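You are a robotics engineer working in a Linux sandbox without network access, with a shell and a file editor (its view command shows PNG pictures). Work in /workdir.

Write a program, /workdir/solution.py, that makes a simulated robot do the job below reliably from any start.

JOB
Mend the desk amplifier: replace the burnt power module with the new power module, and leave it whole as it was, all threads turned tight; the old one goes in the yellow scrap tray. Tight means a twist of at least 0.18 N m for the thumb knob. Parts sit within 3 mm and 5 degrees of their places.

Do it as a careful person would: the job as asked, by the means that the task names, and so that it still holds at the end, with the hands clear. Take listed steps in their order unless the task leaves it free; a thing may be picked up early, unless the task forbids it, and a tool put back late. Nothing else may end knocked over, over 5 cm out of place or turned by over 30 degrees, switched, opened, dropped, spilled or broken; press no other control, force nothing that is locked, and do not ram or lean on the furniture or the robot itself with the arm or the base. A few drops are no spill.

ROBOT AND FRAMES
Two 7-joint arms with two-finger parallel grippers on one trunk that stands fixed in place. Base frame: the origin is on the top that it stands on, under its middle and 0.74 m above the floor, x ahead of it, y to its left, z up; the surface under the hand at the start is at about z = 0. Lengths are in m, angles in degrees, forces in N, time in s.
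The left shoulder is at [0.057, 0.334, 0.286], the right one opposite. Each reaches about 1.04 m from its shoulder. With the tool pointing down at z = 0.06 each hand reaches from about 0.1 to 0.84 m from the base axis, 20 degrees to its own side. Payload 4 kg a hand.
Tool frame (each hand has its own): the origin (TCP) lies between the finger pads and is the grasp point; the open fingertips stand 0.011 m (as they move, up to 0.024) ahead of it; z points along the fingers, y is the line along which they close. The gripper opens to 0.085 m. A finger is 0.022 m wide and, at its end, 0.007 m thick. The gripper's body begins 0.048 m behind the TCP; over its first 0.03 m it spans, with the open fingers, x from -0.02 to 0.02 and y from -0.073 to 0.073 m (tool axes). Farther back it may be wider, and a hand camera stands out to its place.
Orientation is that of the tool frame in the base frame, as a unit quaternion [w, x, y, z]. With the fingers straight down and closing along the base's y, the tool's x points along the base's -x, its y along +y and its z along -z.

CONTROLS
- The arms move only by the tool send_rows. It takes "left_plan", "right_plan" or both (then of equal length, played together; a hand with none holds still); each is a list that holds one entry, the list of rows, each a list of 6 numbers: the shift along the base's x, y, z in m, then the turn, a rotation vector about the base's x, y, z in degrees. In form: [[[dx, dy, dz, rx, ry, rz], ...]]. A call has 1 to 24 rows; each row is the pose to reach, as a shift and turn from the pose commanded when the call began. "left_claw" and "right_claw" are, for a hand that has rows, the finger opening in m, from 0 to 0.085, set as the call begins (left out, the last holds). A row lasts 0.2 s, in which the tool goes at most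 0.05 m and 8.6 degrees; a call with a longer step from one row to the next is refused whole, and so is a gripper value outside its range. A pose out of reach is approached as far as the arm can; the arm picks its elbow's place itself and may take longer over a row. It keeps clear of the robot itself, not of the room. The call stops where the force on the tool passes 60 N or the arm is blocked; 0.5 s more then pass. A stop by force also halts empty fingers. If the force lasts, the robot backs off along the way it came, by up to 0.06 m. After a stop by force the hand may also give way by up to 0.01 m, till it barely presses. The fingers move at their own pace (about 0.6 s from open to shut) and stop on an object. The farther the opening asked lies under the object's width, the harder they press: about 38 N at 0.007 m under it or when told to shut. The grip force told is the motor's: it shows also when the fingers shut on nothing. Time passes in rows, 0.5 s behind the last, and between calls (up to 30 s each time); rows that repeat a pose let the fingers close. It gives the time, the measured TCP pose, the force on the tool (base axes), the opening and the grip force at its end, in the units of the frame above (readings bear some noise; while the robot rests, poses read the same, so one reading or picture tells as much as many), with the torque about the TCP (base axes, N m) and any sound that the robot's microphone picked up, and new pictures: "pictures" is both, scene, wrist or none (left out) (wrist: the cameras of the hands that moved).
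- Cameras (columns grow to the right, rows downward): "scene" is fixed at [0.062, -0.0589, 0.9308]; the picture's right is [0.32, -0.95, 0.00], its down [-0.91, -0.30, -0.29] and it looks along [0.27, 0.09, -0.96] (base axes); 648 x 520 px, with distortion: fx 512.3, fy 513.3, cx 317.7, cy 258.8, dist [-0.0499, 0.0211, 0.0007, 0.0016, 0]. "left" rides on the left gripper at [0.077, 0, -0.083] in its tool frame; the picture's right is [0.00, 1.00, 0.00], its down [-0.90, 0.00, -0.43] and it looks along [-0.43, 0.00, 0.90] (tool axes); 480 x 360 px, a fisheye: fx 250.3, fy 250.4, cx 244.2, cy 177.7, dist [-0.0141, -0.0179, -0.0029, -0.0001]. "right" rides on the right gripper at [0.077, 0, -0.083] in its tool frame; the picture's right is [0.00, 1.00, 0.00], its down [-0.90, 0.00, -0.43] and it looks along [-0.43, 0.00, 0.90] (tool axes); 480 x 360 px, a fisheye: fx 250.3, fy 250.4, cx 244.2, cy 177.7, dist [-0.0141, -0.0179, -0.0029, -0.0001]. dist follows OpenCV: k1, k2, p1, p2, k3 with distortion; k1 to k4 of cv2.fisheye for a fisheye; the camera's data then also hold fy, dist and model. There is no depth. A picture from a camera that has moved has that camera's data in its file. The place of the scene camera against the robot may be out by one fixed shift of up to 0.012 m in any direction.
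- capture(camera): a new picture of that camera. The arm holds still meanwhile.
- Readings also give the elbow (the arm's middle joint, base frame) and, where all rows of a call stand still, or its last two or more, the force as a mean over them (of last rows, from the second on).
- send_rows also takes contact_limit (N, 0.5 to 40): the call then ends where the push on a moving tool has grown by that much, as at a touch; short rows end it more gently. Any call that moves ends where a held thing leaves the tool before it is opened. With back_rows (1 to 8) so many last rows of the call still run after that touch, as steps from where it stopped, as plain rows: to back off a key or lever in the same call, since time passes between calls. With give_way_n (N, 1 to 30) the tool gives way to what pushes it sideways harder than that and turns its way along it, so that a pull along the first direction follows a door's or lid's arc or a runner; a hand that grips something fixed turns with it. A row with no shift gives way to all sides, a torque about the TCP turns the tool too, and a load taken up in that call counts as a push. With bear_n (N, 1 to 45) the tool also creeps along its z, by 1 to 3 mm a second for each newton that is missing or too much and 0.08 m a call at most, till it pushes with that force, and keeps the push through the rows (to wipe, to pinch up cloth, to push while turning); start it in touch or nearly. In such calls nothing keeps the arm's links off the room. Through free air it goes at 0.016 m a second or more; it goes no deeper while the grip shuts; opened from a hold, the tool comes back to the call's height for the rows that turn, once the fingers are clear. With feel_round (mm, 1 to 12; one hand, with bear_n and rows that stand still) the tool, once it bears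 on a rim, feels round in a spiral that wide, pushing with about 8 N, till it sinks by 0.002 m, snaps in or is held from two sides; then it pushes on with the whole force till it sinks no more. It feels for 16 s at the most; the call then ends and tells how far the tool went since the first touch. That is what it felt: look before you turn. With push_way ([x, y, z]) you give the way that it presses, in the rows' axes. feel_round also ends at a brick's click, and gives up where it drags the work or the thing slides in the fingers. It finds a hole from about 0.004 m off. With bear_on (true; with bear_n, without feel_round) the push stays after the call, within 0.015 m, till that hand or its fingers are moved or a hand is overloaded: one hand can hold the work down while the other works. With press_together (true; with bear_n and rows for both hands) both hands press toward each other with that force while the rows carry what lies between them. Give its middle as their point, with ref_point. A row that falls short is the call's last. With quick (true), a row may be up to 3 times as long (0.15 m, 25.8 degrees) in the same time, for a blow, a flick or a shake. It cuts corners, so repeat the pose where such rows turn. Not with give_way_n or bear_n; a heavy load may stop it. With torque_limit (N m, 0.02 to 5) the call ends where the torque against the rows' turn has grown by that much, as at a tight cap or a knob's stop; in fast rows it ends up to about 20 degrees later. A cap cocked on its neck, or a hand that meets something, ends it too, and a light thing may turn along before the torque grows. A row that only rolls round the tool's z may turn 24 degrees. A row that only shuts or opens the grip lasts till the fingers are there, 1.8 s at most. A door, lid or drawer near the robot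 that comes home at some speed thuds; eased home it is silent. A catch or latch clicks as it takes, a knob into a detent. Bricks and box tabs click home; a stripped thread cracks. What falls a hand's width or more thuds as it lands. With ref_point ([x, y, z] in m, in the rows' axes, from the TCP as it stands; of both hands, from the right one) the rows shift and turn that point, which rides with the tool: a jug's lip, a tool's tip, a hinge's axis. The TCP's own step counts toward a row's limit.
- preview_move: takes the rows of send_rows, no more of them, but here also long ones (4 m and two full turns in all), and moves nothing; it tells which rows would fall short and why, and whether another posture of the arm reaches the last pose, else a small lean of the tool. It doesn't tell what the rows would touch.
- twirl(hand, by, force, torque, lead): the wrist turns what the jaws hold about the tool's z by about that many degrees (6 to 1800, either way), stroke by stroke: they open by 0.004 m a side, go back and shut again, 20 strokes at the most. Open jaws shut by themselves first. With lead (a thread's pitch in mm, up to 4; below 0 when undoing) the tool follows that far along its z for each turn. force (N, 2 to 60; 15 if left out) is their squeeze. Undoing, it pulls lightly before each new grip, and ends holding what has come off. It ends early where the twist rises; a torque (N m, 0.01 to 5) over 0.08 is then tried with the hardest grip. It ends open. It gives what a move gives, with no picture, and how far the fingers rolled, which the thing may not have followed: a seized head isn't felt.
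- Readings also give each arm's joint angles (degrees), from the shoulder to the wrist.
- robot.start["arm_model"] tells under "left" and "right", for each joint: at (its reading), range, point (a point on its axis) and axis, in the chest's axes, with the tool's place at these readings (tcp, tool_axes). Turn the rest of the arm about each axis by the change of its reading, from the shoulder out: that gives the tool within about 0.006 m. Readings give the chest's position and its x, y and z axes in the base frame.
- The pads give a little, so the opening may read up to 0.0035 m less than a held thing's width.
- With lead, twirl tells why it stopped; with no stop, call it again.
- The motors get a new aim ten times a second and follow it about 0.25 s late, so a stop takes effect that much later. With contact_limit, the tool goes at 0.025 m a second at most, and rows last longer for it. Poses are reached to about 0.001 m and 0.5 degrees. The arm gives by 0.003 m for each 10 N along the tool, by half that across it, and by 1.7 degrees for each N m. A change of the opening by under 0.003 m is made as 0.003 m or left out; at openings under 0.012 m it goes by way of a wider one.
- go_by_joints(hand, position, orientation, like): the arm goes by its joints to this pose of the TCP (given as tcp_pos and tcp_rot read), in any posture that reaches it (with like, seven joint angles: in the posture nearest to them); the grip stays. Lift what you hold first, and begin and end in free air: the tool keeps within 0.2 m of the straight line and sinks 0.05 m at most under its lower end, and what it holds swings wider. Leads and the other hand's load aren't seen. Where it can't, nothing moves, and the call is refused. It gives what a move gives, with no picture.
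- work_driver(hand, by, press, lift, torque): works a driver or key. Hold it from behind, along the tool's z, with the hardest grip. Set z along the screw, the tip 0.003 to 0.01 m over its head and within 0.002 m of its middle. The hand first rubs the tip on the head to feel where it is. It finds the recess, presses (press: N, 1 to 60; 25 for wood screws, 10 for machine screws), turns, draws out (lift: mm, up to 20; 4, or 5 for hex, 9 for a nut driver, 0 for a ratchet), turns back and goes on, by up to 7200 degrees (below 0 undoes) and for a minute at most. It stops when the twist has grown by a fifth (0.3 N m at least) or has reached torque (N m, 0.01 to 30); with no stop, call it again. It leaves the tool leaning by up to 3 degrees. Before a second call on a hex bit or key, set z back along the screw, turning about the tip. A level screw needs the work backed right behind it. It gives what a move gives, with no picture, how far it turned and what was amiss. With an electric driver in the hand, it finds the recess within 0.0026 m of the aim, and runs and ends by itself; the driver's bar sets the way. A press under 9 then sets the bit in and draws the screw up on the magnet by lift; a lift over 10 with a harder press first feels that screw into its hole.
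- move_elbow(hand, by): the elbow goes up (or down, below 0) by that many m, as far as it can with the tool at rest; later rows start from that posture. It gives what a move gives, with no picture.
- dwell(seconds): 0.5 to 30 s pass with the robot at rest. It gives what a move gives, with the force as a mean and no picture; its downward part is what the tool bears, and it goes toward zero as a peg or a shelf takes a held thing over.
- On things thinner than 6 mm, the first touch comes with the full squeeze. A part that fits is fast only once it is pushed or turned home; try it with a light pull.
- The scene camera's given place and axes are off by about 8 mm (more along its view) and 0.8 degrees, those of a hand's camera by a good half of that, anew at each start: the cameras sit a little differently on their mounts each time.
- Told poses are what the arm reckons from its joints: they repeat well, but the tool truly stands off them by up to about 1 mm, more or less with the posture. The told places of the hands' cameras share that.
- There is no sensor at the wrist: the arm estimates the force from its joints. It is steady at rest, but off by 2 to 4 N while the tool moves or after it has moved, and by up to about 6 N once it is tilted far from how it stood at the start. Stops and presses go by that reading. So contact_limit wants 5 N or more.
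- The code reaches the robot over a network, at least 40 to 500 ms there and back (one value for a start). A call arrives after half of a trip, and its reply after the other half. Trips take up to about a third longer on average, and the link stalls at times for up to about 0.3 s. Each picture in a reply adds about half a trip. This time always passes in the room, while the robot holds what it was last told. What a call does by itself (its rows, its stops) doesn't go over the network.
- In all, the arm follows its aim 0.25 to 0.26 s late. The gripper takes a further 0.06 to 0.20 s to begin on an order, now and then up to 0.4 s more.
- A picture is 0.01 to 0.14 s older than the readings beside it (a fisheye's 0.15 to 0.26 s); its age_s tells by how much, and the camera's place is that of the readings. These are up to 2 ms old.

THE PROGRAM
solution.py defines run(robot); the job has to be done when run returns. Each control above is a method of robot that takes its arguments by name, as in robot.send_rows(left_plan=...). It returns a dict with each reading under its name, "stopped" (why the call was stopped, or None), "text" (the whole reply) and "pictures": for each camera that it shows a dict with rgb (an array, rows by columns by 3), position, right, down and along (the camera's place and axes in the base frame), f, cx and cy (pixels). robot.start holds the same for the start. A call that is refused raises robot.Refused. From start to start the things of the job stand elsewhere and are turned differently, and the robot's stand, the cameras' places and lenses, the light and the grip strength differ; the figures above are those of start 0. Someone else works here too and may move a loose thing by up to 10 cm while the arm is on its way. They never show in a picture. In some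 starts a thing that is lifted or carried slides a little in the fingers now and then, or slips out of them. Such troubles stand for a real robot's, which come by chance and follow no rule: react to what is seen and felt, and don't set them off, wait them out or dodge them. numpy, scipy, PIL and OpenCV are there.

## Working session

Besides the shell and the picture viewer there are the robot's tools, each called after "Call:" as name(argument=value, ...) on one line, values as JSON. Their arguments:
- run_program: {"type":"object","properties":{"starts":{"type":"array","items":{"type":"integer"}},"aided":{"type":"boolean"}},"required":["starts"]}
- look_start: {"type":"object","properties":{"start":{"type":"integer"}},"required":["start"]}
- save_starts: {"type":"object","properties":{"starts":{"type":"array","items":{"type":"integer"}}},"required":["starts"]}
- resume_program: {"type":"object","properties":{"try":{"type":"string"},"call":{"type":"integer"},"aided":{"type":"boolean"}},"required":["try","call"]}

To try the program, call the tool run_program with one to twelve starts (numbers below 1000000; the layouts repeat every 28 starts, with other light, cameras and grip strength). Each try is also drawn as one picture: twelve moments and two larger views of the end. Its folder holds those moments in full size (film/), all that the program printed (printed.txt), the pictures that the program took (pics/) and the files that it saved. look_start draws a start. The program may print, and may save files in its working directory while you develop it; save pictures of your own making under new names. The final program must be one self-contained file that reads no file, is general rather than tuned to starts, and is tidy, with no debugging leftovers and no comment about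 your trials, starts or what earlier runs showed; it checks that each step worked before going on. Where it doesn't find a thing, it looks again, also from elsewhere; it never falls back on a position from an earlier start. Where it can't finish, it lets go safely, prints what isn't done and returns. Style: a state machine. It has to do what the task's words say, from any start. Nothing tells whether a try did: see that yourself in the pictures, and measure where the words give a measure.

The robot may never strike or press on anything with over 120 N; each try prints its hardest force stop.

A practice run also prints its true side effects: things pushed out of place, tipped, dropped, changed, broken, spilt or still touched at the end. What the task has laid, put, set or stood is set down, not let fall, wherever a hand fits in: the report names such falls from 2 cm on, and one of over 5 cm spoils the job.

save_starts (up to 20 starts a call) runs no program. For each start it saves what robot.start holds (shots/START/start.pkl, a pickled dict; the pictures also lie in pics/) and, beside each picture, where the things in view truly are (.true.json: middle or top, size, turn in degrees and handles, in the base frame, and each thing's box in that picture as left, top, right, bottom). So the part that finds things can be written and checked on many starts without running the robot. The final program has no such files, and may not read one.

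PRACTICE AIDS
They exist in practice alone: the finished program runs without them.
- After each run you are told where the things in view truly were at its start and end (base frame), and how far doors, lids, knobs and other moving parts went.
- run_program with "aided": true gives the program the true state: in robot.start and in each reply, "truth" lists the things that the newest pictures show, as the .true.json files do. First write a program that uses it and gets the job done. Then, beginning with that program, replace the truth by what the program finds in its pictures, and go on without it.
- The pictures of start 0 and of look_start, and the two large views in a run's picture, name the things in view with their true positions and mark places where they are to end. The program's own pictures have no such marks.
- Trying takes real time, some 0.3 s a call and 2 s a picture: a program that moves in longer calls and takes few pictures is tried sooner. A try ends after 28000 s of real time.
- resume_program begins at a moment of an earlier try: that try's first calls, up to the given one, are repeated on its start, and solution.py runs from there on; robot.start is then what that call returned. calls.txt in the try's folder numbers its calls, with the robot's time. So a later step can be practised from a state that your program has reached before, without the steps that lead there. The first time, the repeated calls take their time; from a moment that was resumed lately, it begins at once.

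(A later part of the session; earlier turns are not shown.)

```bash
cd /workdir && ls dev dev/src runs | head -100 && wc -l dev/src/* && cat dev/build.sh
```

```text
dev:
build.sh
cam0.py
e1.py
e2.py
kin0.py
lib0.py
mock.py
mont.py
recorder.py
src
t1.py
t2.py
t_plan.py
vis.py

dev/src:
00_head.py
10_arm.py
20_view.py
22_things.py
24_find.py
30_body.py
40_bench.py
50_job.py

runs:
003_start21
004_start0
005_start0
006_start0
007_start0
008_start0
009_start0
010_start0
011_start0
012_start0
013_start0
014_start0
015_start0
016_start0
017_start0
018_start13
018_start2
018_start21
018_start25
018_start4
018_start7
019_start21
019_start25
019_start26
  101 dev/src/00_head.py
  160 dev/src/10_arm.py
  198 dev/src/20_view.py
  130 dev/src/22_things.py
  143 dev/src/24_find.py
  252 dev/src/30_body.py
  291 dev/src/40_bench.py
  228 dev/src/50_job.py
 1503 total
#!/bin/bash
cd /workdir
if [ "$1" = final ]; then cat dev/src/*.py > solution.py; else cat dev/src/*.py dev/recorder.py $@ > solution.py; fi
python3 -c "import ast,sys; ast.parse(open('/workdir/solution.py').read())" && wc -l solution.py
```

```bash
cd /workdir && cat dev/src/00_head.py dev/src/10_arm.py dev/src/20_view.py
```

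```text
"""Mend the desk amplifier: swap its burnt power module for the new one.

The job runs as a state machine (class Job): knob off, lid off, old module into
the tray, new module in, lid on, knob tight, hands clear.  Things are found with
the hand cameras, every move is checked against a model of the room, and every
step is verified before the next one begins.

Lengths are in metres and angles in degrees.  A pose is a 4 x 4 matrix in the
base frame; a thing's own frame stands upright under the middle of its foot.
"""
import math
from dataclasses import dataclass, field
from enum import Enum

import cv2
import numpy as np
from scipy.spatial.transform import Rotation

HANDS = ("left", "right")


class Trouble(Exception):
    """A step did not come out as it should."""


class Refusal(Trouble):
    """The robot would not carry out a call."""


class Moved(Trouble):
    """A thing was found away from where the hand was heading."""


# ---------------------------------------------------------------- geometry

FACE_DOWN = np.diag([-1.0, 1.0, -1.0, 1.0])


def upright(x=0.0, y=0.0, z=0.0, yaw=0.0):
    c, s = math.cos(math.radians(yaw)), math.sin(math.radians(yaw))
    return np.array([[c, -s, 0, x], [s, c, 0, y], [0, 0, 1, z], [0, 0, 0, 1.0]])


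def pointing_down(x=0.0, y=0.0, z=0.0, yaw=0.0):
    return upright(x, y, z, yaw) @ FACE_DOWN


def frame(position, axes):
    pose = np.eye(4)
    pose[:3, :3], pose[:3, 3] = axes, position
    return pose


def twist(step):
    """The pose for three shifts and a rotation vector."""
    return frame(step[:3], Rotation.from_rotvec(step[3:], degrees=True).as_matrix())


def raised(pose, height):
    return upright(z=height) @ pose


def inverse(pose):
    return frame(-pose[:3, :3].T @ pose[:3, 3], pose[:3, :3].T)


def placed(pose, points):
    return np.asarray(points) @ pose[:3, :3].T + pose[:3, 3]


def yaw_of(pose):
    return math.degrees(math.atan2(-pose[0, 1], pose[1, 1]))


def wrapped(angle, period=360.0):
    return (angle + period / 2) % period - period / 2


def apart(a, b):
    """Level distance between two poses."""
    return float(np.hypot(*(a[:2, 3] - b[:2, 3])))


def turned_apart(a, b):
    return abs(wrapped(yaw_of(a) - yaw_of(b)))


def levelled(pose, height):
    return upright(*pose[:2, 3], height, yaw_of(pose))


def unit(vectors):
    return vectors / np.maximum(np.linalg.norm(vectors, axis=-1, keepdims=True), 1e-12)


def fingertip_lead(opening):
    """How far the fingertips stand ahead of the TCP."""
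    return float(np.interp(opening, [0.015, 0.028, 0.05, 0.075, 0.085],
                           [0.0242, 0.0225, 0.020, 0.0136, 0.011]))


# ---------------------------------------------------------------- arms and room

class Arm:
    """Kinematics of one arm, for many postures at a time."""

    def __init__(self, start, hand):
        model = start["arm_model"][hand]
        chest = frame(start["chest position"], np.array(start["chest axes"]).T)
        self.rest = np.array(model["at"])
        self.low, self.high = np.array(model["range"]).T
        self.points = placed(chest, model["point"])
        self.axes = unit(np.array(model["axis"]) @ chest[:3, :3].T)
        tool_axes = Rotation.from_matrix(np.array(model["tool_axes"]).T).as_matrix()
        self.tool = chest @ frame(model["tcp"], tool_axes)
        joints, axes, tool = (part[0] for part in self.chain(np.zeros(7)))
        self.signs = np.sign(axes[np.arange(7), [2, 1, 2, 1, 2, 1, 2]])
        self.shoulder = np.array([*joints[0, :2], joints[1, 2]])
        self.upper, self.fore, self.wrist = np.diff([*joints[[1, 3, 5], 2], tool[2, 3]])
        self.upright_axes = tool[:3, :3]

    def chain(self, postures):
        """Joint places, joint axes and tool poses."""
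        turns = np.radians(np.atleast_2d(postures) - self.rest)
        count = len(turns)
        turned, moved = np.tile(np.eye(3), (count, 1, 1)), np.zeros((count, 3))
        joints, axes = np.empty((count, 7, 3)), np.empty((count, 7, 3))
        for i, (point, axis) in enumerate(zip(self.points, self.axes)):
            joints[:, i], axes[:, i] = turned @ point + moved, turned @ axis
            turned = turned @ Rotation.from_rotvec(turns[:, i, None] * axis).as_matrix()
            moved = joints[:, i] - turned @ point
        tools = np.tile(np.eye(4), (count, 1, 1))
        tools[:, :3, :3], tools[:, :3, 3] = turned, moved
        return joints, axes, tools @ self.tool

    def nearer(self, postures, goals):
        """One least-motion step toward the goal poses, and how far off they were."""
        joints, axes, tools = self.chain(postures)
        spin = goals[:, :3, :3] @ tools[:, :3, :3].transpose(0, 2, 1)
        error = np.hstack([goals[:, :3, 3] - tools[:, :3, 3], Rotation.from_matrix(spin).as_rotvec()])
        jacobian = np.concatenate([np.cross(axes, tools[:, None, :3, 3] - joints), axes], axis=2)
        step = error[:, None] @ np.linalg.pinv(jacobian, rcond=1e-3)
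        return postures + np.degrees(step[:, 0]), np.linalg.norm(error, axis=1)

    def solve(self, goals, swivels):
        """Postures for tool poses with the elbow swung aside by the swivels; NaN where there is none."""
        goals = np.broadcast_to(goals, (len(swivels), 4, 4))
        reach = goals[:, :3, 3] - self.wrist * goals[:, :3, 2] - self.shoulder
        span = np.clip(np.linalg.norm(reach, axis=1, keepdims=True), 0.2, self.upper + self.fore - 0.01)
        ahead = unit(reach)
        aside = unit(np.cross([0, 0, 1], ahead))
        swing = np.radians(swivels)[:, None]
        out = np.cos(swing) * np.cross(ahead, aside) + np.sin(swing) * aside
        along = (self.upper ** 2 - self.fore ** 2 + span ** 2) / (2 * span)
        elbow = along * ahead + np.sqrt(self.upper ** 2 - along ** 2) * out
        upper, fore = unit(elbow), unit(span * ahead - elbow)
        hinge = unit(np.cross(upper, fore))
        at_shoulder = np.stack([np.cross(hinge, upper), hinge, upper], axis=2)
        at_elbow = np.stack([np.cross(hinge, fore), hinge, fore], axis=2)
        at_wrist = at_elbow.transpose(0, 2, 1) @ goals[:, :3, :3] @ self.upright_axes.T
        bend = np.arccos(np.clip(np.sum(upper * fore, axis=1), -1, 1))
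        postures = np.degrees(np.column_stack([self._roll_bend_roll(at_shoulder), bend,
                                               self._roll_bend_roll(at_wrist)])) * self.signs
        for _ in range(4):
            postures, miss = self.nearer(postures, goals)
        postures = wrapped(postures)
        postures[(miss > 5e-4) | (self.slack(postures) < 0)] = np.nan
        return postures

    @staticmethod
    def _roll_bend_roll(axes):
        return np.column_stack([np.arctan2(axes[:, 1, 2], axes[:, 0, 2]),
                                np.arccos(np.clip(axes[:, 2, 2], -1, 1)),
                                np.arctan2(axes[:, 2, 1], -axes[:, 2, 0])])

    def slack(self, postures):
        """Degrees left to the nearest joint limit."""
        return np.minimum(postures - self.low, self.high - postures).min(axis=-1)

    def parked(self):
        """Leaning back with the hand held high, out of the other arm's way."""
        side = np.sign(self.shoulder[1])
        return np.array([-2.0 * side, -25, 0, 70, 0, 70, 0]) * self.signs

    def balls(self, postures, opening, load=None):
        """Centres and radii of balls that cover the arm; the first nine cover foot and upper arm."""
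        joints, axes, tools = self.chain(postures)
        shoulder, elbow, wrist = joints[:, 1], joints[:, 3], joints[:, 5]
        links = [(np.broadcast_to([*self.shoulder[:2], z], elbow.shape), 0.047)
                 for z in (0.05, 0.09, 0.13, 0.17, 0.22)]
        links += [(shoulder + t * (elbow - shoulder), r) for t, r in
                  ((0, 0.062), (0.2, 0.052), (0.4, 0.05), (0.6, 0.05), (0.8, 0.055), (1, 0.07))]
        links += [(elbow + t * (wrist - elbow), r) for t, r in
                  ((0.25, 0.055), (0.45, 0.047), (0.65, 0.042), (0.82, 0.045), (1, 0.055))]
        hand = self._hand_balls(opening)
        if load is not None:
            hand = np.vstack([hand, load])
        in_base = hand[:, :3] @ tools[:, :3, :3].transpose(0, 2, 1) + tools[:, None, :3, 3]
        centres = np.concatenate([np.stack([centre for centre, _ in links], axis=1), in_base], axis=1)
        return centres, np.concatenate([[radius for _, radius in links], hand[:, 3]])

    @staticmethod
    def _hand_balls(opening):
        half, tip = opening / 2, fingertip_lead(opening)
        balls = [(0, 0, z, 0.041) for z in (-0.25, -0.2, -0.16, -0.12)]
        balls += [(0.082, 0, -0.095, 0.022), (0.045, 0, -0.11, 0.022), (-0.04, 0, -0.11, 0.027)]
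        for side in (-1, 1):
            balls += [(0.055, side * 0.025, -0.16, 0.025), (0, side * 0.02, -0.08, 0.03),
                      (0, side * 0.053, tip - 0.102, 0.018), (0, side * (half + 0.019), tip - 0.056, 0.015)]
            for x in (-0.006, 0.006):
                balls += [(x, side * (half + 0.003), tip - 0.005, 0.005),
                          (x, side * (half + 0.006), tip - 0.027, 0.007)]
        return np.array(balls)


def box_distance(points, pose, size):
    """Signed distance from a box that stands at this pose."""
    half = np.array(size) / 2
    beyond = np.abs(placed(inverse(pose), points) - [0, 0, half[2]]) - half
    return np.linalg.norm(np.maximum(beyond, 0), axis=-1) + np.minimum(beyond.max(axis=-1), 0)


class Room:
    """What an arm must keep clear of: the stand, walls close beside it, the other arm and the things."""

    SIDE_WALL, BACK_WALL = 0.45, -0.35
    PLATE, PLATE_SIZE = upright(x=-0.028, z=0.088), (0.196, 0.05, 0.022)
    MAST = (((0, 0, 0), (0, 0, 0.05), 0.048),
            ((0, 0, 0.1), (-0.155, 0, 0.75), 0.027),
            ((-0.155, 0, 0.75), (-0.12, 0, 0.9), 0.06))
    CLUTTER_HEIGHT, CLUTTER_SLOPE = 0.27, 0.3

    def __init__(self, things):
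        self.things = things
        self.open_ground = None

    def standing(self, but=()):
        """The things whose own place on the table is known."""
        left_out = [thing.base for thing in but]
        return [thing for thing in self.things if thing.carrier is None and not thing.lost and thing not in left_out]

    def clearances(self, centres, radii, other_arm, touching=()):
        """Per posture the gap to: left wall, right wall, stand and arms, table and things, unknown clutter."""
        far, size = centres[:, 9:], radii[9:]
        x, y, z = np.moveaxis(far, 2, 0)
        stand = [x - self.BACK_WALL, box_distance(far, self.PLATE, self.PLATE_SIZE)]
        for a, b, radius in self.MAST:
            way = np.subtract(b, a)
            share = np.clip((far - a) @ way / (way @ way), 0, 1)
            stand.append(np.linalg.norm(far - a - share[..., None] * way, axis=2) - radius)
        stand.append((np.linalg.norm(far[:, :, None] - other_arm[0], axis=3) - other_arm[1]).min(axis=2))
        own = (np.linalg.norm(far[:, :, None] - centres[:, None, :8], axis=3) - radii[:8]).min(axis=2)
        stand.append(own)
        things = [z + 0.01] + [box_distance(far, thing.pose, thing.size) for thing in self.standing(touching)]
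        clutter = z - self.CLUTTER_HEIGHT
        if self.open_ground is not None:
            clutter = np.maximum(clutter, GROUND.read(self.open_ground, far) + self.CLUTTER_SLOPE * z)
        gaps = (self.SIDE_WALL - y, self.SIDE_WALL + y, np.min(stand, axis=0), np.min(things, axis=0), clutter)
        return np.stack([(gap - size).min(axis=1) for gap in gaps], axis=1)


# ---------------------------------------------------------------- seeing

def hidden_by(eye, points, pose, boxes):
    """Which points a box (low corner, high corner, in the pose's frame) hides from the eye."""
    back = inverse(pose)
    start = placed(back, eye)
    ray = placed(back, points) - start
    ray[np.abs(ray) < 1e-9] = 1e-9
    hidden = np.zeros(len(ray), bool)
    for low, high in boxes:
        a, b = (low - start) / ray, (high - start) / ray
        enter, leave = np.minimum(a, b).max(axis=1), np.maximum(a, b).min(axis=1)
        hidden |= (enter < leave) & (enter < 0.995) & (leave > 0)
    return hidden


class View:
    """A picture from a hand's fisheye camera."""

    def __init__(self, picture, hand):
        self.hand, self.tool = hand, hand.pose
        self.rgb = np.asarray(picture["rgb"], np.float32)
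        self.told = frame(picture["position"], np.column_stack([picture[k] for k in ("right", "down", "along")]))
        self.focal = np.array([picture["f"], picture["fy"]])
        self.centre = np.array([picture["cx"], picture["cy"]])
        self.bend = picture["dist"]
        half, tip = hand.opening / 2, fingertip_lead(hand.opening)
        self.gripper = [((-0.04, -0.06, -0.2), (0.028, 0.06, -0.048))]
        for side in (-1, 1):
            for x, inner, outer, front in ((0.014, -0.003, 0.011, 0.002), (0.02, -0.001, 0.02, -0.025),
                                           (0.022, -0.001, 0.075 - half, -0.04)):
                near, far = sorted((side * (half + inner), side * (half + outer)))
                self.gripper.append(((-x, near, -0.08), (x, far, tip + front)))
        self.load = None if hand.load is None else (hand.load.pose, hand.load.body)

    @property
    def camera(self):
        return self.told @ self.hand.mount

    def pixels(self, points, camera=None):
        x, y, z = placed(inverse(self.camera if camera is None else camera), points).T
        off_axis = np.maximum(np.hypot(x, y), 1e-9)
        angle = np.arctan2(off_axis, z)
        radius = angle * (1 + sum(k * angle ** (2 * n + 2) for n, k in enumerate(self.bend)))
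        return self.centre + self.focal * np.column_stack([x, y]) * (radius / off_axis)[:, None]

    def shows(self, points, past_load=False):
        """Which points are in the picture and not behind the gripper or what it holds."""
        camera, spots = self.camera, self.pixels(points)
        height, width = self.rgb.shape[:2]
        seen = np.all((spots > 4) & (spots < [width - 5, height - 5]), axis=1)
        seen &= unit(points - camera[:3, 3]) @ camera[:3, 2] > math.cos(math.radians(56))
        seen &= ~hidden_by(camera[:3, 3], points, self.tool, self.gripper)
        if self.load is not None and not past_load:
            seen &= ~hidden_by(camera[:3, 3], points, *self.load)
        return seen

    def colours(self, spots):
        """Colours at a two-dimensional array of picture places."""
        return cv2.remap(self.rgb, spots.astype(np.float32), None, cv2.INTER_CUBIC, borderMode=cv2.BORDER_REPLICATE)


STEP, LINE = 0, 1
BRIGHT, NOT_RED, DARK_BLUE = (0.7, 0.3, 0.0), (-1.0, 0.8, 0.2), (0.0, -0.4, -0.6)


def marks(points, outward, colour, kind=STEP, drop=0.0):
    """Rows that describe an edge: where it runs, and that this mix of colours rises outward or peaks on it.

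    With a drop the edge is that of a wall so high: seen from outside, the wall's foot makes the outline.
    """
    points = np.asarray(points, float)
    rest = np.broadcast_to([*colour, kind, drop], (len(points), 5))
    return np.hstack([points, np.broadcast_to(outward, points.shape), rest])


def straight(a, b, colour, kind=STEP, drop=0.0, spacing=0.003):
    """An edge from a to b; outward is to its right, seen from above."""
    way = np.subtract(b, a)
    count = max(2, round(np.linalg.norm(way) / spacing))
    points = a + way * np.linspace(0.5 / count, 1 - 0.5 / count, count)[:, None]
    return marks(points, unit(np.cross(way, [0, 0, 1])), colour, kind, drop)


def rectangle(half_x, half_y, z, colour, kind=STEP, drop=0.0, spacing=0.003, middle=(0, 0)):
    corners = np.array([(1, -1, 0), (1, 1, 0), (-1, 1, 0), (-1, -1, 0)]) * [half_x, half_y, 0] + [*middle, z]
    ends = [(a + 0.002 * unit(b - a), b - 0.002 * unit(b - a)) for a, b in zip(corners, np.roll(corners, -1, 0))]
    return np.vstack([straight(a, b, colour, kind, drop, spacing) for a, b in ends])


def circle(radius, z, colour, drop=0.0, count=24, middle=(0, 0)):
    angles = np.linspace(0, 2 * np.pi, count, endpoint=False)
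    outward = np.column_stack([np.cos(angles), np.sin(angles), np.zeros(count)])
    return marks(radius * outward + [*middle, z], outward, colour, drop=drop)


@dataclass
class Match:
    """Edge points of a thing, and where a picture shows them."""
    view: View
    points: np.ndarray
    spots: np.ndarray
    normals: np.ndarray
    expected: int

    def misses(self, pose, camera=None):
        return np.sum((self.view.pixels(placed(pose, self.points), camera) - self.spots) * self.normals, axis=1)

    def support(self, pose):
        """The share of the edge points in view that lie where the pose puts them."""
        return np.sum(np.abs(self.misses(pose)) < 0.9) / max(self.expected, 12)


def match_edges(view, edges, solids, pose, reach, held=False):
    """Search the picture across each edge, up to reach pixels from where the pose puts it."""
    eye = view.camera[:3, 3]
    points, outward = edges[:, :3].copy(), edges[:, 3:6]
    facing = np.sum((placed(inverse(pose), eye) - points) * outward, axis=1) > 0
    points[:, 2] -= edges[:, 10] * facing
    world = placed(pose, points)
    seen = view.shows(world, held) & ~hidden_by(eye, world, pose, solids)
    edges, points, outward, world = edges[seen], points[seen], outward[seen], world[seen]
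    if not len(points):
        return Match(view, points, np.zeros((0, 2)), np.zeros((0, 2)), 0)
    spots = view.pixels(world)
    along = unit(view.pixels(placed(pose, points + 5e-4 * np.cross([0, 0, 1], outward))) - spots)
    normals = along[:, ::-1] * [1, -1]
    normals *= np.sign(np.sum((view.pixels(placed(pose, points + 5e-4 * outward)) - spots) * normals, axis=1))[:, None]
    taps = np.arange(-3.5, 3.6, 0.5)
    offsets = np.arange(-reach - 4, reach + 4.1, 0.5)
    across = spots[:, None] + offsets[:, None] * normals[:, None]
    colours = sum(view.colours(across + shift * along[:, None]) for shift in (-1.2, 0, 1.2)) / 3
    windows = np.lib.stride_tricks.sliding_window_view(np.einsum("nkc,nc->nk", colours, edges[:, 6:9]), len(taps), 1)
    bell = np.exp(-taps ** 2 / 2)
    step, line = taps * bell, (1 - taps ** 2) * bell
    line -= line.mean()
    kernels = np.array([2 * kernel / np.abs(kernel).sum() for kernel in (step, line)])
    response = np.einsum("nkt,nt->nk", windows, kernels[edges[:, 9].astype(int)])
    offsets = offsets[len(taps) // 2 + 1:-(len(taps) // 2 + 1)]
    before, middle, after = response[:, :-2], response[:, 1:-1], response[:, 2:]
    peaks = np.where((middle > before) & (middle >= after), middle, 0) * np.exp(-(offsets / reach) ** 2)
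    pick = np.arange(len(points)), peaks.argmax(axis=1)
    found = (peaks[pick] > 0) & (middle[pick] > 1.5 + 0.025 * colours.mean(axis=(1, 2)))
    curve = np.minimum(before[pick] - 2 * middle[pick] + after[pick], -1e-6)
    offset = offsets[pick[1]] + 0.25 * (before[pick] - after[pick]) / curve
    return Match(view, points[found], (spots + offset[:, None] * normals)[found], normals[found], len(points))


def solve_robustly(misses, spread, scale, guess=None):
    """Parameters that bring the misses (pixels) to zero; they are expected within spread of zero."""
    spread = np.asarray(spread, float)
    units = np.zeros(len(spread)) if guess is None else guess / spread
    now = misses(units * spread)
    slopes = np.column_stack([(misses((units + 1e-3 * row) * spread) - now) * 1e3 for row in np.eye(len(spread))])
    base = now - slopes @ units
    for width in scale * np.array([8, 4, 2, 1, 1, 1]):
        weights = 1 / (1 + ((base + slopes @ units) / width) ** 2) ** 2
        weighted = slopes.T * weights
        units = np.linalg.solve(weighted @ slopes + np.eye(len(spread)), -weighted @ base)
    return units * spread


ON_GROUND = (0.03, 0.03, 3e-4, 0.02, 0.02, 30)
ROUGHLY_ON_GROUND = (0.03, 0.03, 0.008, 0.6, 0.6, 30)


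def fit_pose(view, thing, pose, spread=ON_GROUND, reaches=(10, 5, 2.5, 1.5), held=False):
    """Refine a thing's pose on its edges; gives the pose and the share of edges that bear it out."""
    step = np.zeros(6)
    for reach in reaches:
        edges = thing.outline if reach > 3 else thing.edges
        match = match_edges(view, edges, thing.solids, pose @ twist(step), reach, held)
        step = solve_robustly(lambda trial: match.misses(pose @ twist(trial)), spread, 0.4 * reach, step)
    return pose @ twist(step), match.support(pose @ twist(step))


def fit_mount(stations, thing, poses):
    """How the camera truly sits, from groups of views between which the hand only turned about its axis."""
    hand = stations[0][0].hand
    spread = [0.006] * 3 + [0.6] * 3 + [0.02, 0.02, 5e-4, 0.2, 0.2, 10] * len(stations)
    matches = []
    for number, (views, pose) in enumerate(zip(stations, poses)):
        for view in views:
            own = fit_pose(view, thing, pose, ROUGHLY_ON_GROUND, (14, 8, 4, 2.5))[0]
            matches.append((number, match_edges(view, thing.edges, thing.solids, own, 1.5)))

    def misses(values):
        mount = hand.mount @ twist(values[:6])
        moved = [pose @ twist(step) for pose, step in zip(poses, values[6:].reshape(-1, 6))]
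        return np.concatenate([match.misses(moved[number], match.view.told @ mount) for number, match in matches])

    values = None
    for scale in (6, 1.5, 0.7):
        values = solve_robustly(misses, spread, scale, values)
    support = np.sum(np.abs(misses(values)) < 0.9) / max(sum(match.expected for _, match in matches), 12)
    return hand.mount @ twist(values[:6]), support
```

```bash
cd /workdir && cat dev/src/22_things.py dev/src/24_find.py
```

```text
# ---------------------------------------------------------------- the things

@dataclass(eq=False)
class Grip:
    """The tool's pose in a thing's own frame, and the finger opening before and in the hold."""
    pose: np.ndarray
    opening: float
    width: float

    def leaning(self):
        """The same hold with the hand leant either way, for cramped places."""
        return [Grip(self.pose @ twist([0, 0, 0, 0, lean, 0]), self.opening, self.width) for lean in (-14, 14)]


@dataclass(eq=False)
class Thing:
    """What a thing looks like, how it is held, and where it is."""
    name: str
    size: tuple                 # of the box that the arms keep out of
    tint: tuple                 # mix of log colours that is 0 on the table and 1 or more on the thing
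    level: float                # height at which that colour shows
    outline: np.ndarray
    details: np.ndarray = field(default_factory=lambda: np.zeros((0, 11)))
    solids: tuple = ()          # boxes that can hide its own edges
    body: tuple = ()            # boxes that hide what lies behind it
    period: float = 180         # the least turn after which it looks the same; 0 if it is round
    badge: tuple = None         # a tint and points that bear it, to tell one end from the other
    grips: list = ()            # holds that serve for fitting it
    spare_grips: list = ()      # holds that only serve for shifting it
    hover: float = 0.095        # the height of its foot at which it is carried
    stand_off: float = 0.0      # how far a hand that holds it must draw back to see beneath it
    carrier: object = None      # the thing or hand that it moves with
    offset: np.ndarray = field(default_factory=upright)     # its pose on the carrier, or else in the base frame
    lost: bool = True

    @property
    def edges(self):
        return np.vstack([self.outline, self.details])

    @property
    def pose(self):
        return self.offset if self.carrier is None else self.carrier.pose @ self.offset

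    @property
    def base(self):
        return self.carrier if isinstance(self.carrier, Thing) else self

    def put(self, offset, carrier=None):
        self.offset, self.carrier, self.lost = offset, carrier, False

    def seen_at(self, pose):
        """Take over a measured pose, with the turn nearest to the former one among those that look alike."""
        if self.period < 360:
            turn = wrapped(yaw_of(self.pose) - yaw_of(pose))
            pose = pose @ upright(yaw=self.period * round(turn / self.period) if self.period else turn)
        self.lost = False
        self.base.put(pose if self.carrier is None else pose @ inverse(self.offset))

    def lift(self, pose=None):
        """How far it has to rise from this pose, or from where it is, to be carried."""
        return self.hover - (self.pose if pose is None else pose)[2, 3]

    def footprint(self):
        """Points spread over its foot."""
        x, y = (np.linspace(-side / 2, side / 2, 2 + int(side / 0.015)) for side in self.size[:2])
        return np.stack(np.meshgrid(x, y, [0.0]), axis=-1).reshape(-1, 3)

    def balls(self, pose):
        """Balls along the rim of its foot."""
        half = np.array(self.size[:2]) / 2 - 0.005
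        rim = rectangle(*half, 0.005, BRIGHT, spacing=0.015)[:, :3]
        corners = np.array([(1, 1, 0), (1, -1, 0), (-1, 1, 0), (-1, -1, 0)]) * [*half, 0] + [0, 0, 0.005]
        centres = placed(pose, np.vstack([rim, corners]))
        return np.column_stack([centres, np.full(len(centres), 0.005)])


YELLOW = (0.0, 1.4, -1.4)
LID_SEAT = upright(z=0.042)
KNOB_SEAT = upright(z=0.068)
THREAD_START = upright(z=0.0735)
MODULE_SEAT = upright(x=0.040, z=0.007)
TRAY_FLOOR = 0.004


def make_case():
    windings = [(x, y, 0.03) for x in (-0.056, -0.048, -0.04) for y in (-0.016, 0.016)]
    capacitors = [circle(0.007, 0.033, (-1.0, 0.0, 0.0), count=14, middle=(-0.004, y)) for y in (-0.034, 0.034)]
    return Thing("amplifier", (0.15, 0.135, 0.082), (-1.6, 1.2, -0.3), 0.045,
                 rectangle(0.0722, 0.0522, 0.0495, (1.0, 0.0, 0.0)), np.vstack(capacitors),
                 period=360, badge=(YELLOW, np.array(windings)))


def make_lid():
    vents = [straight((side * 0.038, y, 0.0116), (side * 0.064, y, 0.0116), DARK_BLUE, LINE, spacing=0.006)
             for side in (-1, 1) for y in np.linspace(-0.036, 0.036, 10)]
    ridge = ((-0.026, -0.045, 0.011), (0.026, 0.045, 0.026))
    grips = [Grip(pointing_down(z=0.0355, yaw=yaw), 0.075, 0.052) for yaw in (90, -90)]
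    return Thing("lid", (0.15, 0.11, 0.026), (-2.3, -0.3, 1.7), 0.013,
                 rectangle(0.075, 0.055, 0.011, BRIGHT, drop=0.003), np.vstack(vents),
                 solids=(ridge,), body=(ridge, ((-0.078, -0.058, 0.0), (0.078, 0.058, 0.012))),
                 grips=grips, spare_grips=[spare for grip in grips for spare in grip.leaning()],
                 hover=0.12, stand_off=0.055)


def make_knob():
    grips = [Grip(pointing_down(z=0.0245, yaw=yaw), 0.05, 0.0272) for yaw in range(0, 360, 45)]
    return Thing("thumb knob", (0.028, 0.028, 0.014), (-0.2, -0.2, -0.2), 0.011,
                 circle(0.0137, 0.014, BRIGHT, drop=0.014, count=36), circle(0.003, 0.014, BRIGHT, count=14),
                 body=(((-0.016, -0.016, 0.0), (0.016, 0.016, 0.015)),), period=0,
                 grips=grips, spare_grips=[spare for grip in grips for spare in grip.leaning()])


def make_module(name):
    fins = [straight((x, -0.017, 0.035), (x, 0.009, 0.035), BRIGHT, LINE, spacing=0.004)
            for x in np.linspace(-0.0142, 0.0142, 7)]
    capacitors = [circle(0.0035, 0.021, np.negative(BRIGHT), count=10, middle=(x, 0.019)) for x in (-0.011, 0.011)]
    heat_sink = ((-0.015, -0.017, 0.0106), (0.015, 0.009, 0.0345))
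    grips = [Grip(pointing_down(y=-0.004, z=0.046, yaw=yaw), 0.046, 0.0258) for yaw in (0, 180)]
    crosswise = [Grip(pointing_down(y=-0.004, z=0.046, yaw=yaw), 0.048, 0.030) for yaw in (90, -90)]
    return Thing(name, (0.042, 0.054, 0.035), (4.0, -5.0, 1.0), 0.011,
                 rectangle(0.0208, 0.0268, 0.0106, NOT_RED, drop=0.0016), np.vstack(fins + capacitors),
                 solids=(heat_sink,), body=(heat_sink, ((-0.023, -0.029, 0.0), (0.023, 0.029, 0.012))), period=360,
                 grips=grips, spare_grips=crosswise + [spare for grip in grips + crosswise for spare in grip.leaning()])


def make_tray():
    return Thing("scrap tray", (0.12, 0.10, 0.04), YELLOW, 0.02,
                 rectangle(0.06, 0.05, 0.024, (-0.3, -0.5, 1.0), drop=0.006))


# ---------------------------------------------------------------- finding

class Grid:
    """Square cells over a part of the table."""

    def __init__(self, middle, half, cell):
        self.cell = cell
        x, y = (centre + np.arange(-reach, reach, cell) for centre, reach in zip(middle, half))
        self.points = np.stack(np.meshgrid(x, y, [0.0], indexing="ij"), axis=-1)[:, :, 0]

    def project(self, view, height):
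        """The view's log colours at the cells, lifted to that height, and which cells it shows."""
        points = self.points.reshape(-1, 3) + [0, 0, height]
        colours = view.colours(view.pixels(points).reshape(*self.points.shape[:2], 2))
        return log_colour(colours), view.shows(points).reshape(self.points.shape[:2])

    def covered_by(self, pose, size, margin=0.0):
        return np.all(np.abs(placed(inverse(pose), self.points)[..., :2]) < np.array(size[:2]) / 2 + margin, axis=2)

    def read(self, values, points):
        index = np.rint((points[..., :2] - self.points[0, 0, :2]) / self.cell).astype(int)
        index = np.clip(index, 0, np.array(values.shape) - 1)
        return values[index[..., 0], index[..., 1]]


WORK_AREA = Grid((0.17, 0.0), (0.15, 0.3), 0.01)
GROUND = Grid((0.2, 0.0), (0.36, 0.48), 0.003)


def log_colour(colours):
    return np.log(np.maximum(colours, 0) + 8)


def table_colour(view):
    """The log colour of the bare table: the brighter part of what the view shows of the work area."""
    logs, seen = WORK_AREA.project(view, 0.0)
    logs = logs[seen] if seen.sum() > 60 else log_colour(view.rgb[:180:6, ::6]).reshape(-1, 3)
    brightness = logs.mean(axis=1)
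    low, high = np.percentile(brightness, [45, 85])
    return np.median(logs[(brightness >= low) & (brightness <= high)], axis=0)


def template(thing, yaw, cell):
    """Weights that reward the thing's colour on its foot and any other in a band around it."""
    half = np.array(thing.size[:2]) / 2 if thing.period == 0 else np.abs(thing.outline[:, :2]).max(axis=0)
    band = 0.008 + 0.15 * half.min()
    count = int(np.hypot(*(half + band)) / cell)
    steps = np.arange(-count, count + 1) * cell
    points = placed(upright(yaw=-yaw), np.stack(np.meshgrid(steps, steps, [0.0], indexing="ij"), axis=-1)[:, :, 0])
    if thing.period == 0:
        beyond = np.linalg.norm(points, axis=2) - half[0]
    else:
        beyond = (np.abs(points[..., :2]) - half).max(axis=2)
    inside, around = beyond < 0, (beyond > 0.001) & (beyond < band)
    return np.float32(0.5 * inside / inside.sum() - 0.5 * around / around.sum())


def likely_poses(thing, views, grid, height, barred, count=4):
    """The places where the colours best fit the thing's shape, each with a score of at most 1."""
    total, seen_by = 0.0, 0
    for view in views:
        logs, seen = grid.project(view, height + thing.level)
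        total = total + seen * (2 * np.clip((logs - table_colour(view)) @ thing.tint, 0, 1) - 1)
        seen_by = seen_by + seen
    likeness = np.float32(total / np.maximum(seen_by, 1))
    yaws = np.arange(0, 180, 6) if thing.period else [0]
    scores = np.array([cv2.filter2D(likeness, -1, template(thing, yaw, grid.cell), borderType=cv2.BORDER_CONSTANT)
                       for yaw in yaws])
    best = np.where(barred, -1, scores.max(axis=0))
    for _ in range(count):
        cell = np.unravel_index(best.argmax(), best.shape)
        if best[cell] < 0.12:
            return
        yield upright(*grid.points[cell][:2], height, yaws[scores[:, cell[0], cell[1]].argmax()]), best[cell]
        best[np.linalg.norm(grid.points - grid.points[cell], axis=2) < 0.7 * thing.size[0]] = -1


def badge_score(thing, view, pose):
    if thing.badge is None:
        return 0.0
    tint, points = thing.badge[0], placed(pose, thing.badge[1])
    logs = log_colour(view.colours(view.pixels(points)[None])[0]) - table_colour(view)
    return float(np.mean(np.clip(logs @ tint, 0, 1) * view.shows(points)))


def fit_either_way(thing, view, guess, turns=(0,)):
    """The best fit near the guess: tried with these turns, and end for end if the thing's ends differ."""
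    if thing.period == 360:
        turns = [turn + half for half in (0, 180) for turn in turns]
    spread = ON_GROUND if view.hand.calibrated else ROUGHLY_ON_GROUND
    fits = [fit_pose(view, thing, guess @ upright(yaw=turn), spread) for turn in turns]
    pose, support = max(fits, key=lambda fit: fit[1] + 0.3 * badge_score(thing, view, fit[0])
                        - 2e-4 * turned_apart(fit[0], guess))
    return levelled(pose, guess[2, 3]), support


def find(thing, views, grid, height, barred=False):
    """The pose at which these views show the thing standing at that height, and the share of edges for it."""
    best, best_merit = (None, 0.0), 0.0
    turns = (0, -20, 20, 90) if thing.period and thing.size[0] < 0.06 else (0,)
    for guess, score in likely_poses(thing, views, grid, height, barred):
        shares = [view.shows(placed(guess, thing.outline[:, :3])).mean() for view in views]
        for index in np.argsort(shares)[::-1][:4]:
            if shares[index] > 0.45:
                pose, support = fit_either_way(thing, views[index], guess, turns)
                merit = score + support * math.sqrt(shares[index])
                if apart(pose, guess) < 0.025 and support > 0.55 and merit > best_merit:
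                    best, best_merit = (pose, support), merit
    return best


IN_FINGERS = (0.002, 0.002, 0.003, 0.5, 0.5, 0.5)


def fit_load(view, thing):
    """The pose of a held thing, which may have slid down the fingers, and the share of edges for it."""
    closing = np.abs(thing.offset[1, :3])
    spread = np.array(IN_FINGERS)
    spread[:3] *= 1 - 0.85 * closing
    spread[3:] *= 1 + 3 * closing
    fits = [fit_pose(view, thing, raised(thing.pose, -slide), spread, (3, 2, 1.5), held=True)
            for slide in (0, -0.002, 0.002, 0.004, 0.006, 0.008)]
    return max(fits, key=lambda fit: fit[1] - 10 * np.linalg.norm(fit[0][:3, 3] - thing.pose[:3, 3]))


def open_ground(views, things):
    """For each cell of GROUND, its distance to the nearest spot not seen to be bare table or one of the things."""
    known = np.any([GROUND.covered_by(thing.pose, thing.size, 0.03) for thing in things], axis=0)
    bare = known.copy()
    disc = cv2.getStructuringElement(cv2.MORPH_ELLIPSE, (7, 7))
    for view in views:
        logs, seen = GROUND.project(view, 0.0)
        logs = cv2.GaussianBlur(logs - table_colour(view), (0, 0), 0.7).astype(np.float32)
        brightness = logs.mean(axis=2)
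        plain = np.abs(logs - brightness[..., None]).max(axis=2) < 0.06
        plain &= cv2.morphologyEx(brightness, cv2.MORPH_GRADIENT, np.ones((3, 3))) < 0.11
        plain &= brightness > -0.8
        labels = cv2.connectedComponents(cv2.erode(np.uint8(plain & seen | known), disc), connectivity=4)[1]
        bare |= cv2.dilate(np.uint8(np.isin(labels, labels[known & (labels > 0)])), disc) > 0
    inside, outside = (cv2.distanceTransform(np.uint8(mask), cv2.DIST_L2, 5) for mask in (bare, ~bare))
    return (inside - outside) * GROUND.cell
```

```bash
cd /workdir && cat dev/src/30_body.py
```

```text
# ---------------------------------------------------------------- moving

class Link:
    """The robot and its latest reply."""

    def __init__(self, robot):
        self.robot, self.reply = robot, robot.start
        self.sounds = ""

    def call(self, control, **arguments):
        try:
            self.reply = getattr(self.robot, control)(**arguments)
        except self.robot.Refused as refusal:
            raise Refusal(f"{control} was refused: {refusal}") from None
        self.sounds += str(self.reply.get("heard") or "")
        return self.reply


@dataclass
class Stance:
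    """How well an arm can work somewhere, and the posture to begin from."""
    merit: float = -np.inf
    gap: float = -np.inf
    posture: np.ndarray = None

    @property
    def usable(self):
        return self.gap > 0.006


class Hand:
    """One arm with its gripper and camera."""

    MARGIN = np.array([0.02, 0.02, 0.02, 0.015, 0.015])
    SWIVELS = np.arange(-60.0, 61.0, 10.0)

    def __init__(self, link, room, name):
        self.link, self.room, self.name = link, room, name
        self.arm = Arm(link.reply, name)
        self.other = None
        self.mount = np.eye(4)
        self.calibrated = False
        self.held_width = 0.0

    def reading(self, what):
        return self.link.reply[f"{self.name}_{what}"]

    @property
    def pose(self):
        w, x, y, z = self.reading("tcp_rot")
        return frame(self.reading("tcp_pos"), Rotation.from_quat([x, y, z, w]).as_matrix())

    @property
    def posture(self):
        return np.array(self.reading("joint angles"))

    @property
    def parked_posture(self):
        return np.append(self.arm.parked()[:6], self.posture[6])

    @property
    def opening(self):
        return self.reading("gripper_width")

    @property
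    def load(self):
        return next((thing for thing in self.room.things if thing.carrier is self), None)

    # Planning

    def gaps(self, postures, other_posture, touching=(), opening=None, load=None):
        """Clearances of this arm in these postures, with what it holds or would hold."""
        if load is None and self.load is not None:
            load = self.load.balls(self.load.offset)
        centres, radii = self.arm.balls(postures, self.opening if opening is None else opening, load)
        others, sizes = self.other.arm.balls(other_posture, self.other.opening)
        return self.room.clearances(centres, radii, (others[0], sizes), touching)

    def _best_of(self, courses, **circumstances):
        """The best of several courses of postures, given as an array: stage, course, joint."""
        courses = np.array(courses)
        steady = np.all(np.abs(np.diff(courses, axis=0, prepend=courses[:1])) < 100, axis=(0, 2))
        courses = courses[:, steady & (self.arm.slack(courses).min(axis=0) > 0)]
        if not courses.size:
            return Stance()
        gaps = np.array([self.gaps(stage, self.other.parked_posture, **circumstances) for stage in courses]).min(axis=0)
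        least = gaps[:, :4].min(axis=1)
        slack = np.minimum(4 * self.arm.slack(courses), 165 - np.abs(courses[..., ::2]).max(axis=2)).min(axis=0)
        merit = np.minimum(gaps, 0.04).sum(axis=1) + 3 * np.minimum(least - 0.012, 0)
        merit += 2e-3 * np.minimum(slack - 20, 0) - 1e-4 * np.abs(courses[..., 2]).mean(axis=0)
        best = merit.argmax()
        return Stance(merit[best], least[best], courses[0, best])

    def effort(self, stance):
        """What it takes from a stance's merit that this arm must get there and the other one out of the way."""
        moves = stance.posture - self.posture, self.other.parked_posture - self.other.posture
        return 1e-4 * np.abs(moves).max(axis=1).sum()

    def stance(self, goals, **circumstances):
        """How best to hold the elbow while the tool goes through these poses."""
        return self._best_of([self.arm.solve(goal, self.SWIVELS) for goal in goals], **circumstances)

    def twirl_stance(self, spot, rise, way, **circumstances):
        """How to begin above a spot so that the elbow stays clear through the half-turn strokes of a twirl."""
        stages = []
        for pose in (raised(spot, rise), spot):
            stages.append(self.arm.solve(pose, self.SWIVELS))
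            stages[-1][:, 6] = -75 * way * self.arm.signs[6]
        stages = [stage[~np.isnan(stages).any(axis=(0, 2))] for stage in stages]
        if not stages[0].size:
            return Stance()
        for _ in range(9):
            goals = self.arm.chain(stages[-1])[2] @ upright(yaw=20 * way)
            stages.append(self.arm.nearer(self.arm.nearer(stages[-1], goals)[0], goals)[0])
        return self._best_of(stages, **circumstances)

    def _detours(self, a, b, count=150):
        """Postures to go by: the tool pointing down between the two ends and, with empty fingers, any."""
        chance = np.random.default_rng(0)
        share = chance.uniform(0, 1, (count, 1))
        between = a + share * (b - a)
        ends = self.arm.chain([a, b])[2][:, :3, 3]
        spots = ends[0] + share * (ends[1] - ends[0]) + chance.normal(0, 0.06, (count, 3))
        spots[:, 2] = ends[:, 2].min() + chance.uniform(0, 0.25 if self.load is None else 0.1, count)
        vias = self.arm.solve(np.array([pointing_down(*spot) for spot in spots]), chance.normal(0, 25, count))
        vias[:, 6] = between[:, 6]
        if self.load is None:
            vias = np.vstack([vias, between + chance.normal(0, 25, (count, 7))])
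        vias = vias[self.arm.slack(vias) > 2]
        return vias[np.argsort(np.linalg.norm(vias - a, axis=1) + np.linalg.norm(vias - b, axis=1))]

    def plan(self, goal):
        """Postures that lead to the goal posture, nowhere much tighter than at the two ends."""
        def gaps(postures):
            return self.gaps(postures, self.other.posture)

        def free(a, b):
            return bool(np.all(gaps(np.linspace(a, b, 2 + int(np.abs(b - a).max() / 3))) >= needed))

        here = self.posture
        for leeway in (0.003, 0.008):
            needed = np.minimum(self.MARGIN, gaps(np.array([here, goal])).min(axis=0)) - leeway
            if free(here, goal):
                return [goal]
            vias = self._detours(here, goal)
            firsts, lasts = [], []
            for via in vias[np.all(gaps(vias) >= needed, axis=1)][:80]:
                first, last = free(here, via), free(via, goal)
                if first and last:
                    return [via, goal]
                firsts += [via] * first
                lasts += [via] * last
            for first in firsts[:8]:
                for last in lasts[:8]:
                    if free(first, last):
                        return [first, last, goal]
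        raise Trouble(f"the {self.name} arm has no free way")

    # Acting

    def travel(self, goal):
        """Go to a posture by the joints, once the other arm is out of the way."""
        self.other.park()
        self._follow(self.plan(goal))

    def park(self):
        if np.abs(self.posture - self.parked_posture).max() > 8:
            self._follow(self.plan(self.parked_posture))

    def _follow(self, postures):
        for posture in postures:
            self._leg(self.posture, posture)

    def _leg(self, a, b, halvings=0):
        """One straight move of the joints, split where the tool would stray far from its own straight line."""
        tools = self.arm.chain(np.linspace(a, b, 11))[2]
        path = tools[:, :3, 3]
        stray = np.linalg.norm(path - np.linspace(path[0], path[-1], 11), axis=1).max()
        sag = min(path[0, 2], path[-1, 2]) - path[:, 2].min()
        if (stray < 0.13 and sag < 0.03) or halvings == 3:
            x, y, z, w = Rotation.from_matrix(tools[-1, :3, :3]).as_quat()
            try:
                reply = self.link.call("go_by_joints", hand=self.name, position=path[-1].tolist(),
                                       orientation=[w, x, y, z], like=b.tolist())
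            except Refusal:
                if halvings == 3:
                    raise
            else:
                self.check_load()
                if reply["stopped"]:
                    raise Trouble(f"the {self.name} arm stopped on its way: {reply['stopped']}")
                return
        self._leg(a, (a + b) / 2, halvings + 1)
        self._leg((a + b) / 2, b, halvings + 1)

    def rows(self, rows, **options):
        reply = self.link.call("send_rows", **{f"{self.name}_plan": [np.asarray(rows, float).tolist()]}, **options)
        self.check_load()
        return reply

    def glide(self, goal, step=0.015, **options):
        """Move the tool in a straight line, by about that step for each row."""
        here = self.pose
        turn = Rotation.from_matrix(goal[:3, :3] @ here[:3, :3].T).as_rotvec(degrees=True)
        shift = goal[:3, 3] - here[:3, 3]
        count = int(np.clip(math.ceil(max(np.linalg.norm(shift) / step, np.linalg.norm(turn) / 5)), 1, 24))
        return self.rows(np.linspace(0, [*shift, *turn], count + 1)[1:], **options)

    def reach(self, goal, tolerance=0.002):
        """Glide through free air, correcting until the tool is there."""
        for _ in range(3):
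            reply = self.glide(goal)
            miss = np.linalg.norm(self.pose[:3, 3] - goal[:3, 3])
            if reply["stopped"] or miss > 0.01:
                raise Trouble(f"the {self.name} hand fell short: {reply['stopped'] or 'out of reach'}")
            if miss < tolerance and turned_apart(self.pose, goal) < 400 * tolerance:
                return

    def lower(self, goal, force, step=0.001):
        """Go down toward the goal until the push has grown by that force; True if it did."""
        return bool(self.glide(goal, step, contact_limit=force)["stopped"])

    def rise(self, height, step=0.01):
        """Go straight up to that height of the TCP."""
        if self.pose[2, 3] < height - 0.002:
            self.glide(raised(self.pose, height - self.pose[2, 3]), step)

    def set_fingers(self, opening):
        if abs(opening - self.opening) > 0.003:
            self.rows(np.zeros((1, 6)), **{f"{self.name}_claw": opening})

    def hold(self, thing, pose):
        """Note that the fingers hold this thing, which now has that pose."""
        thing.put(inverse(self.pose) @ pose, self)
        self.held_width = self.opening

    def let_go(self, offset, carrier=None):
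        """Open the fingers on the load, which stays with that offset on that carrier."""
        self.load.put(offset, carrier)
        self.set_fingers(self.held_width + 0.018)

    def check_load(self):
        thing = self.load
        if thing is not None and self.opening < self.held_width - 0.005:
            thing.put(levelled(thing.pose, 0.0))
            thing.lost = True
            raise Trouble(f"the {thing.name} slipped out of the fingers")

    def look(self):
        return View(self.link.robot.capture(camera=self.name)["pictures"][self.name], self)
```

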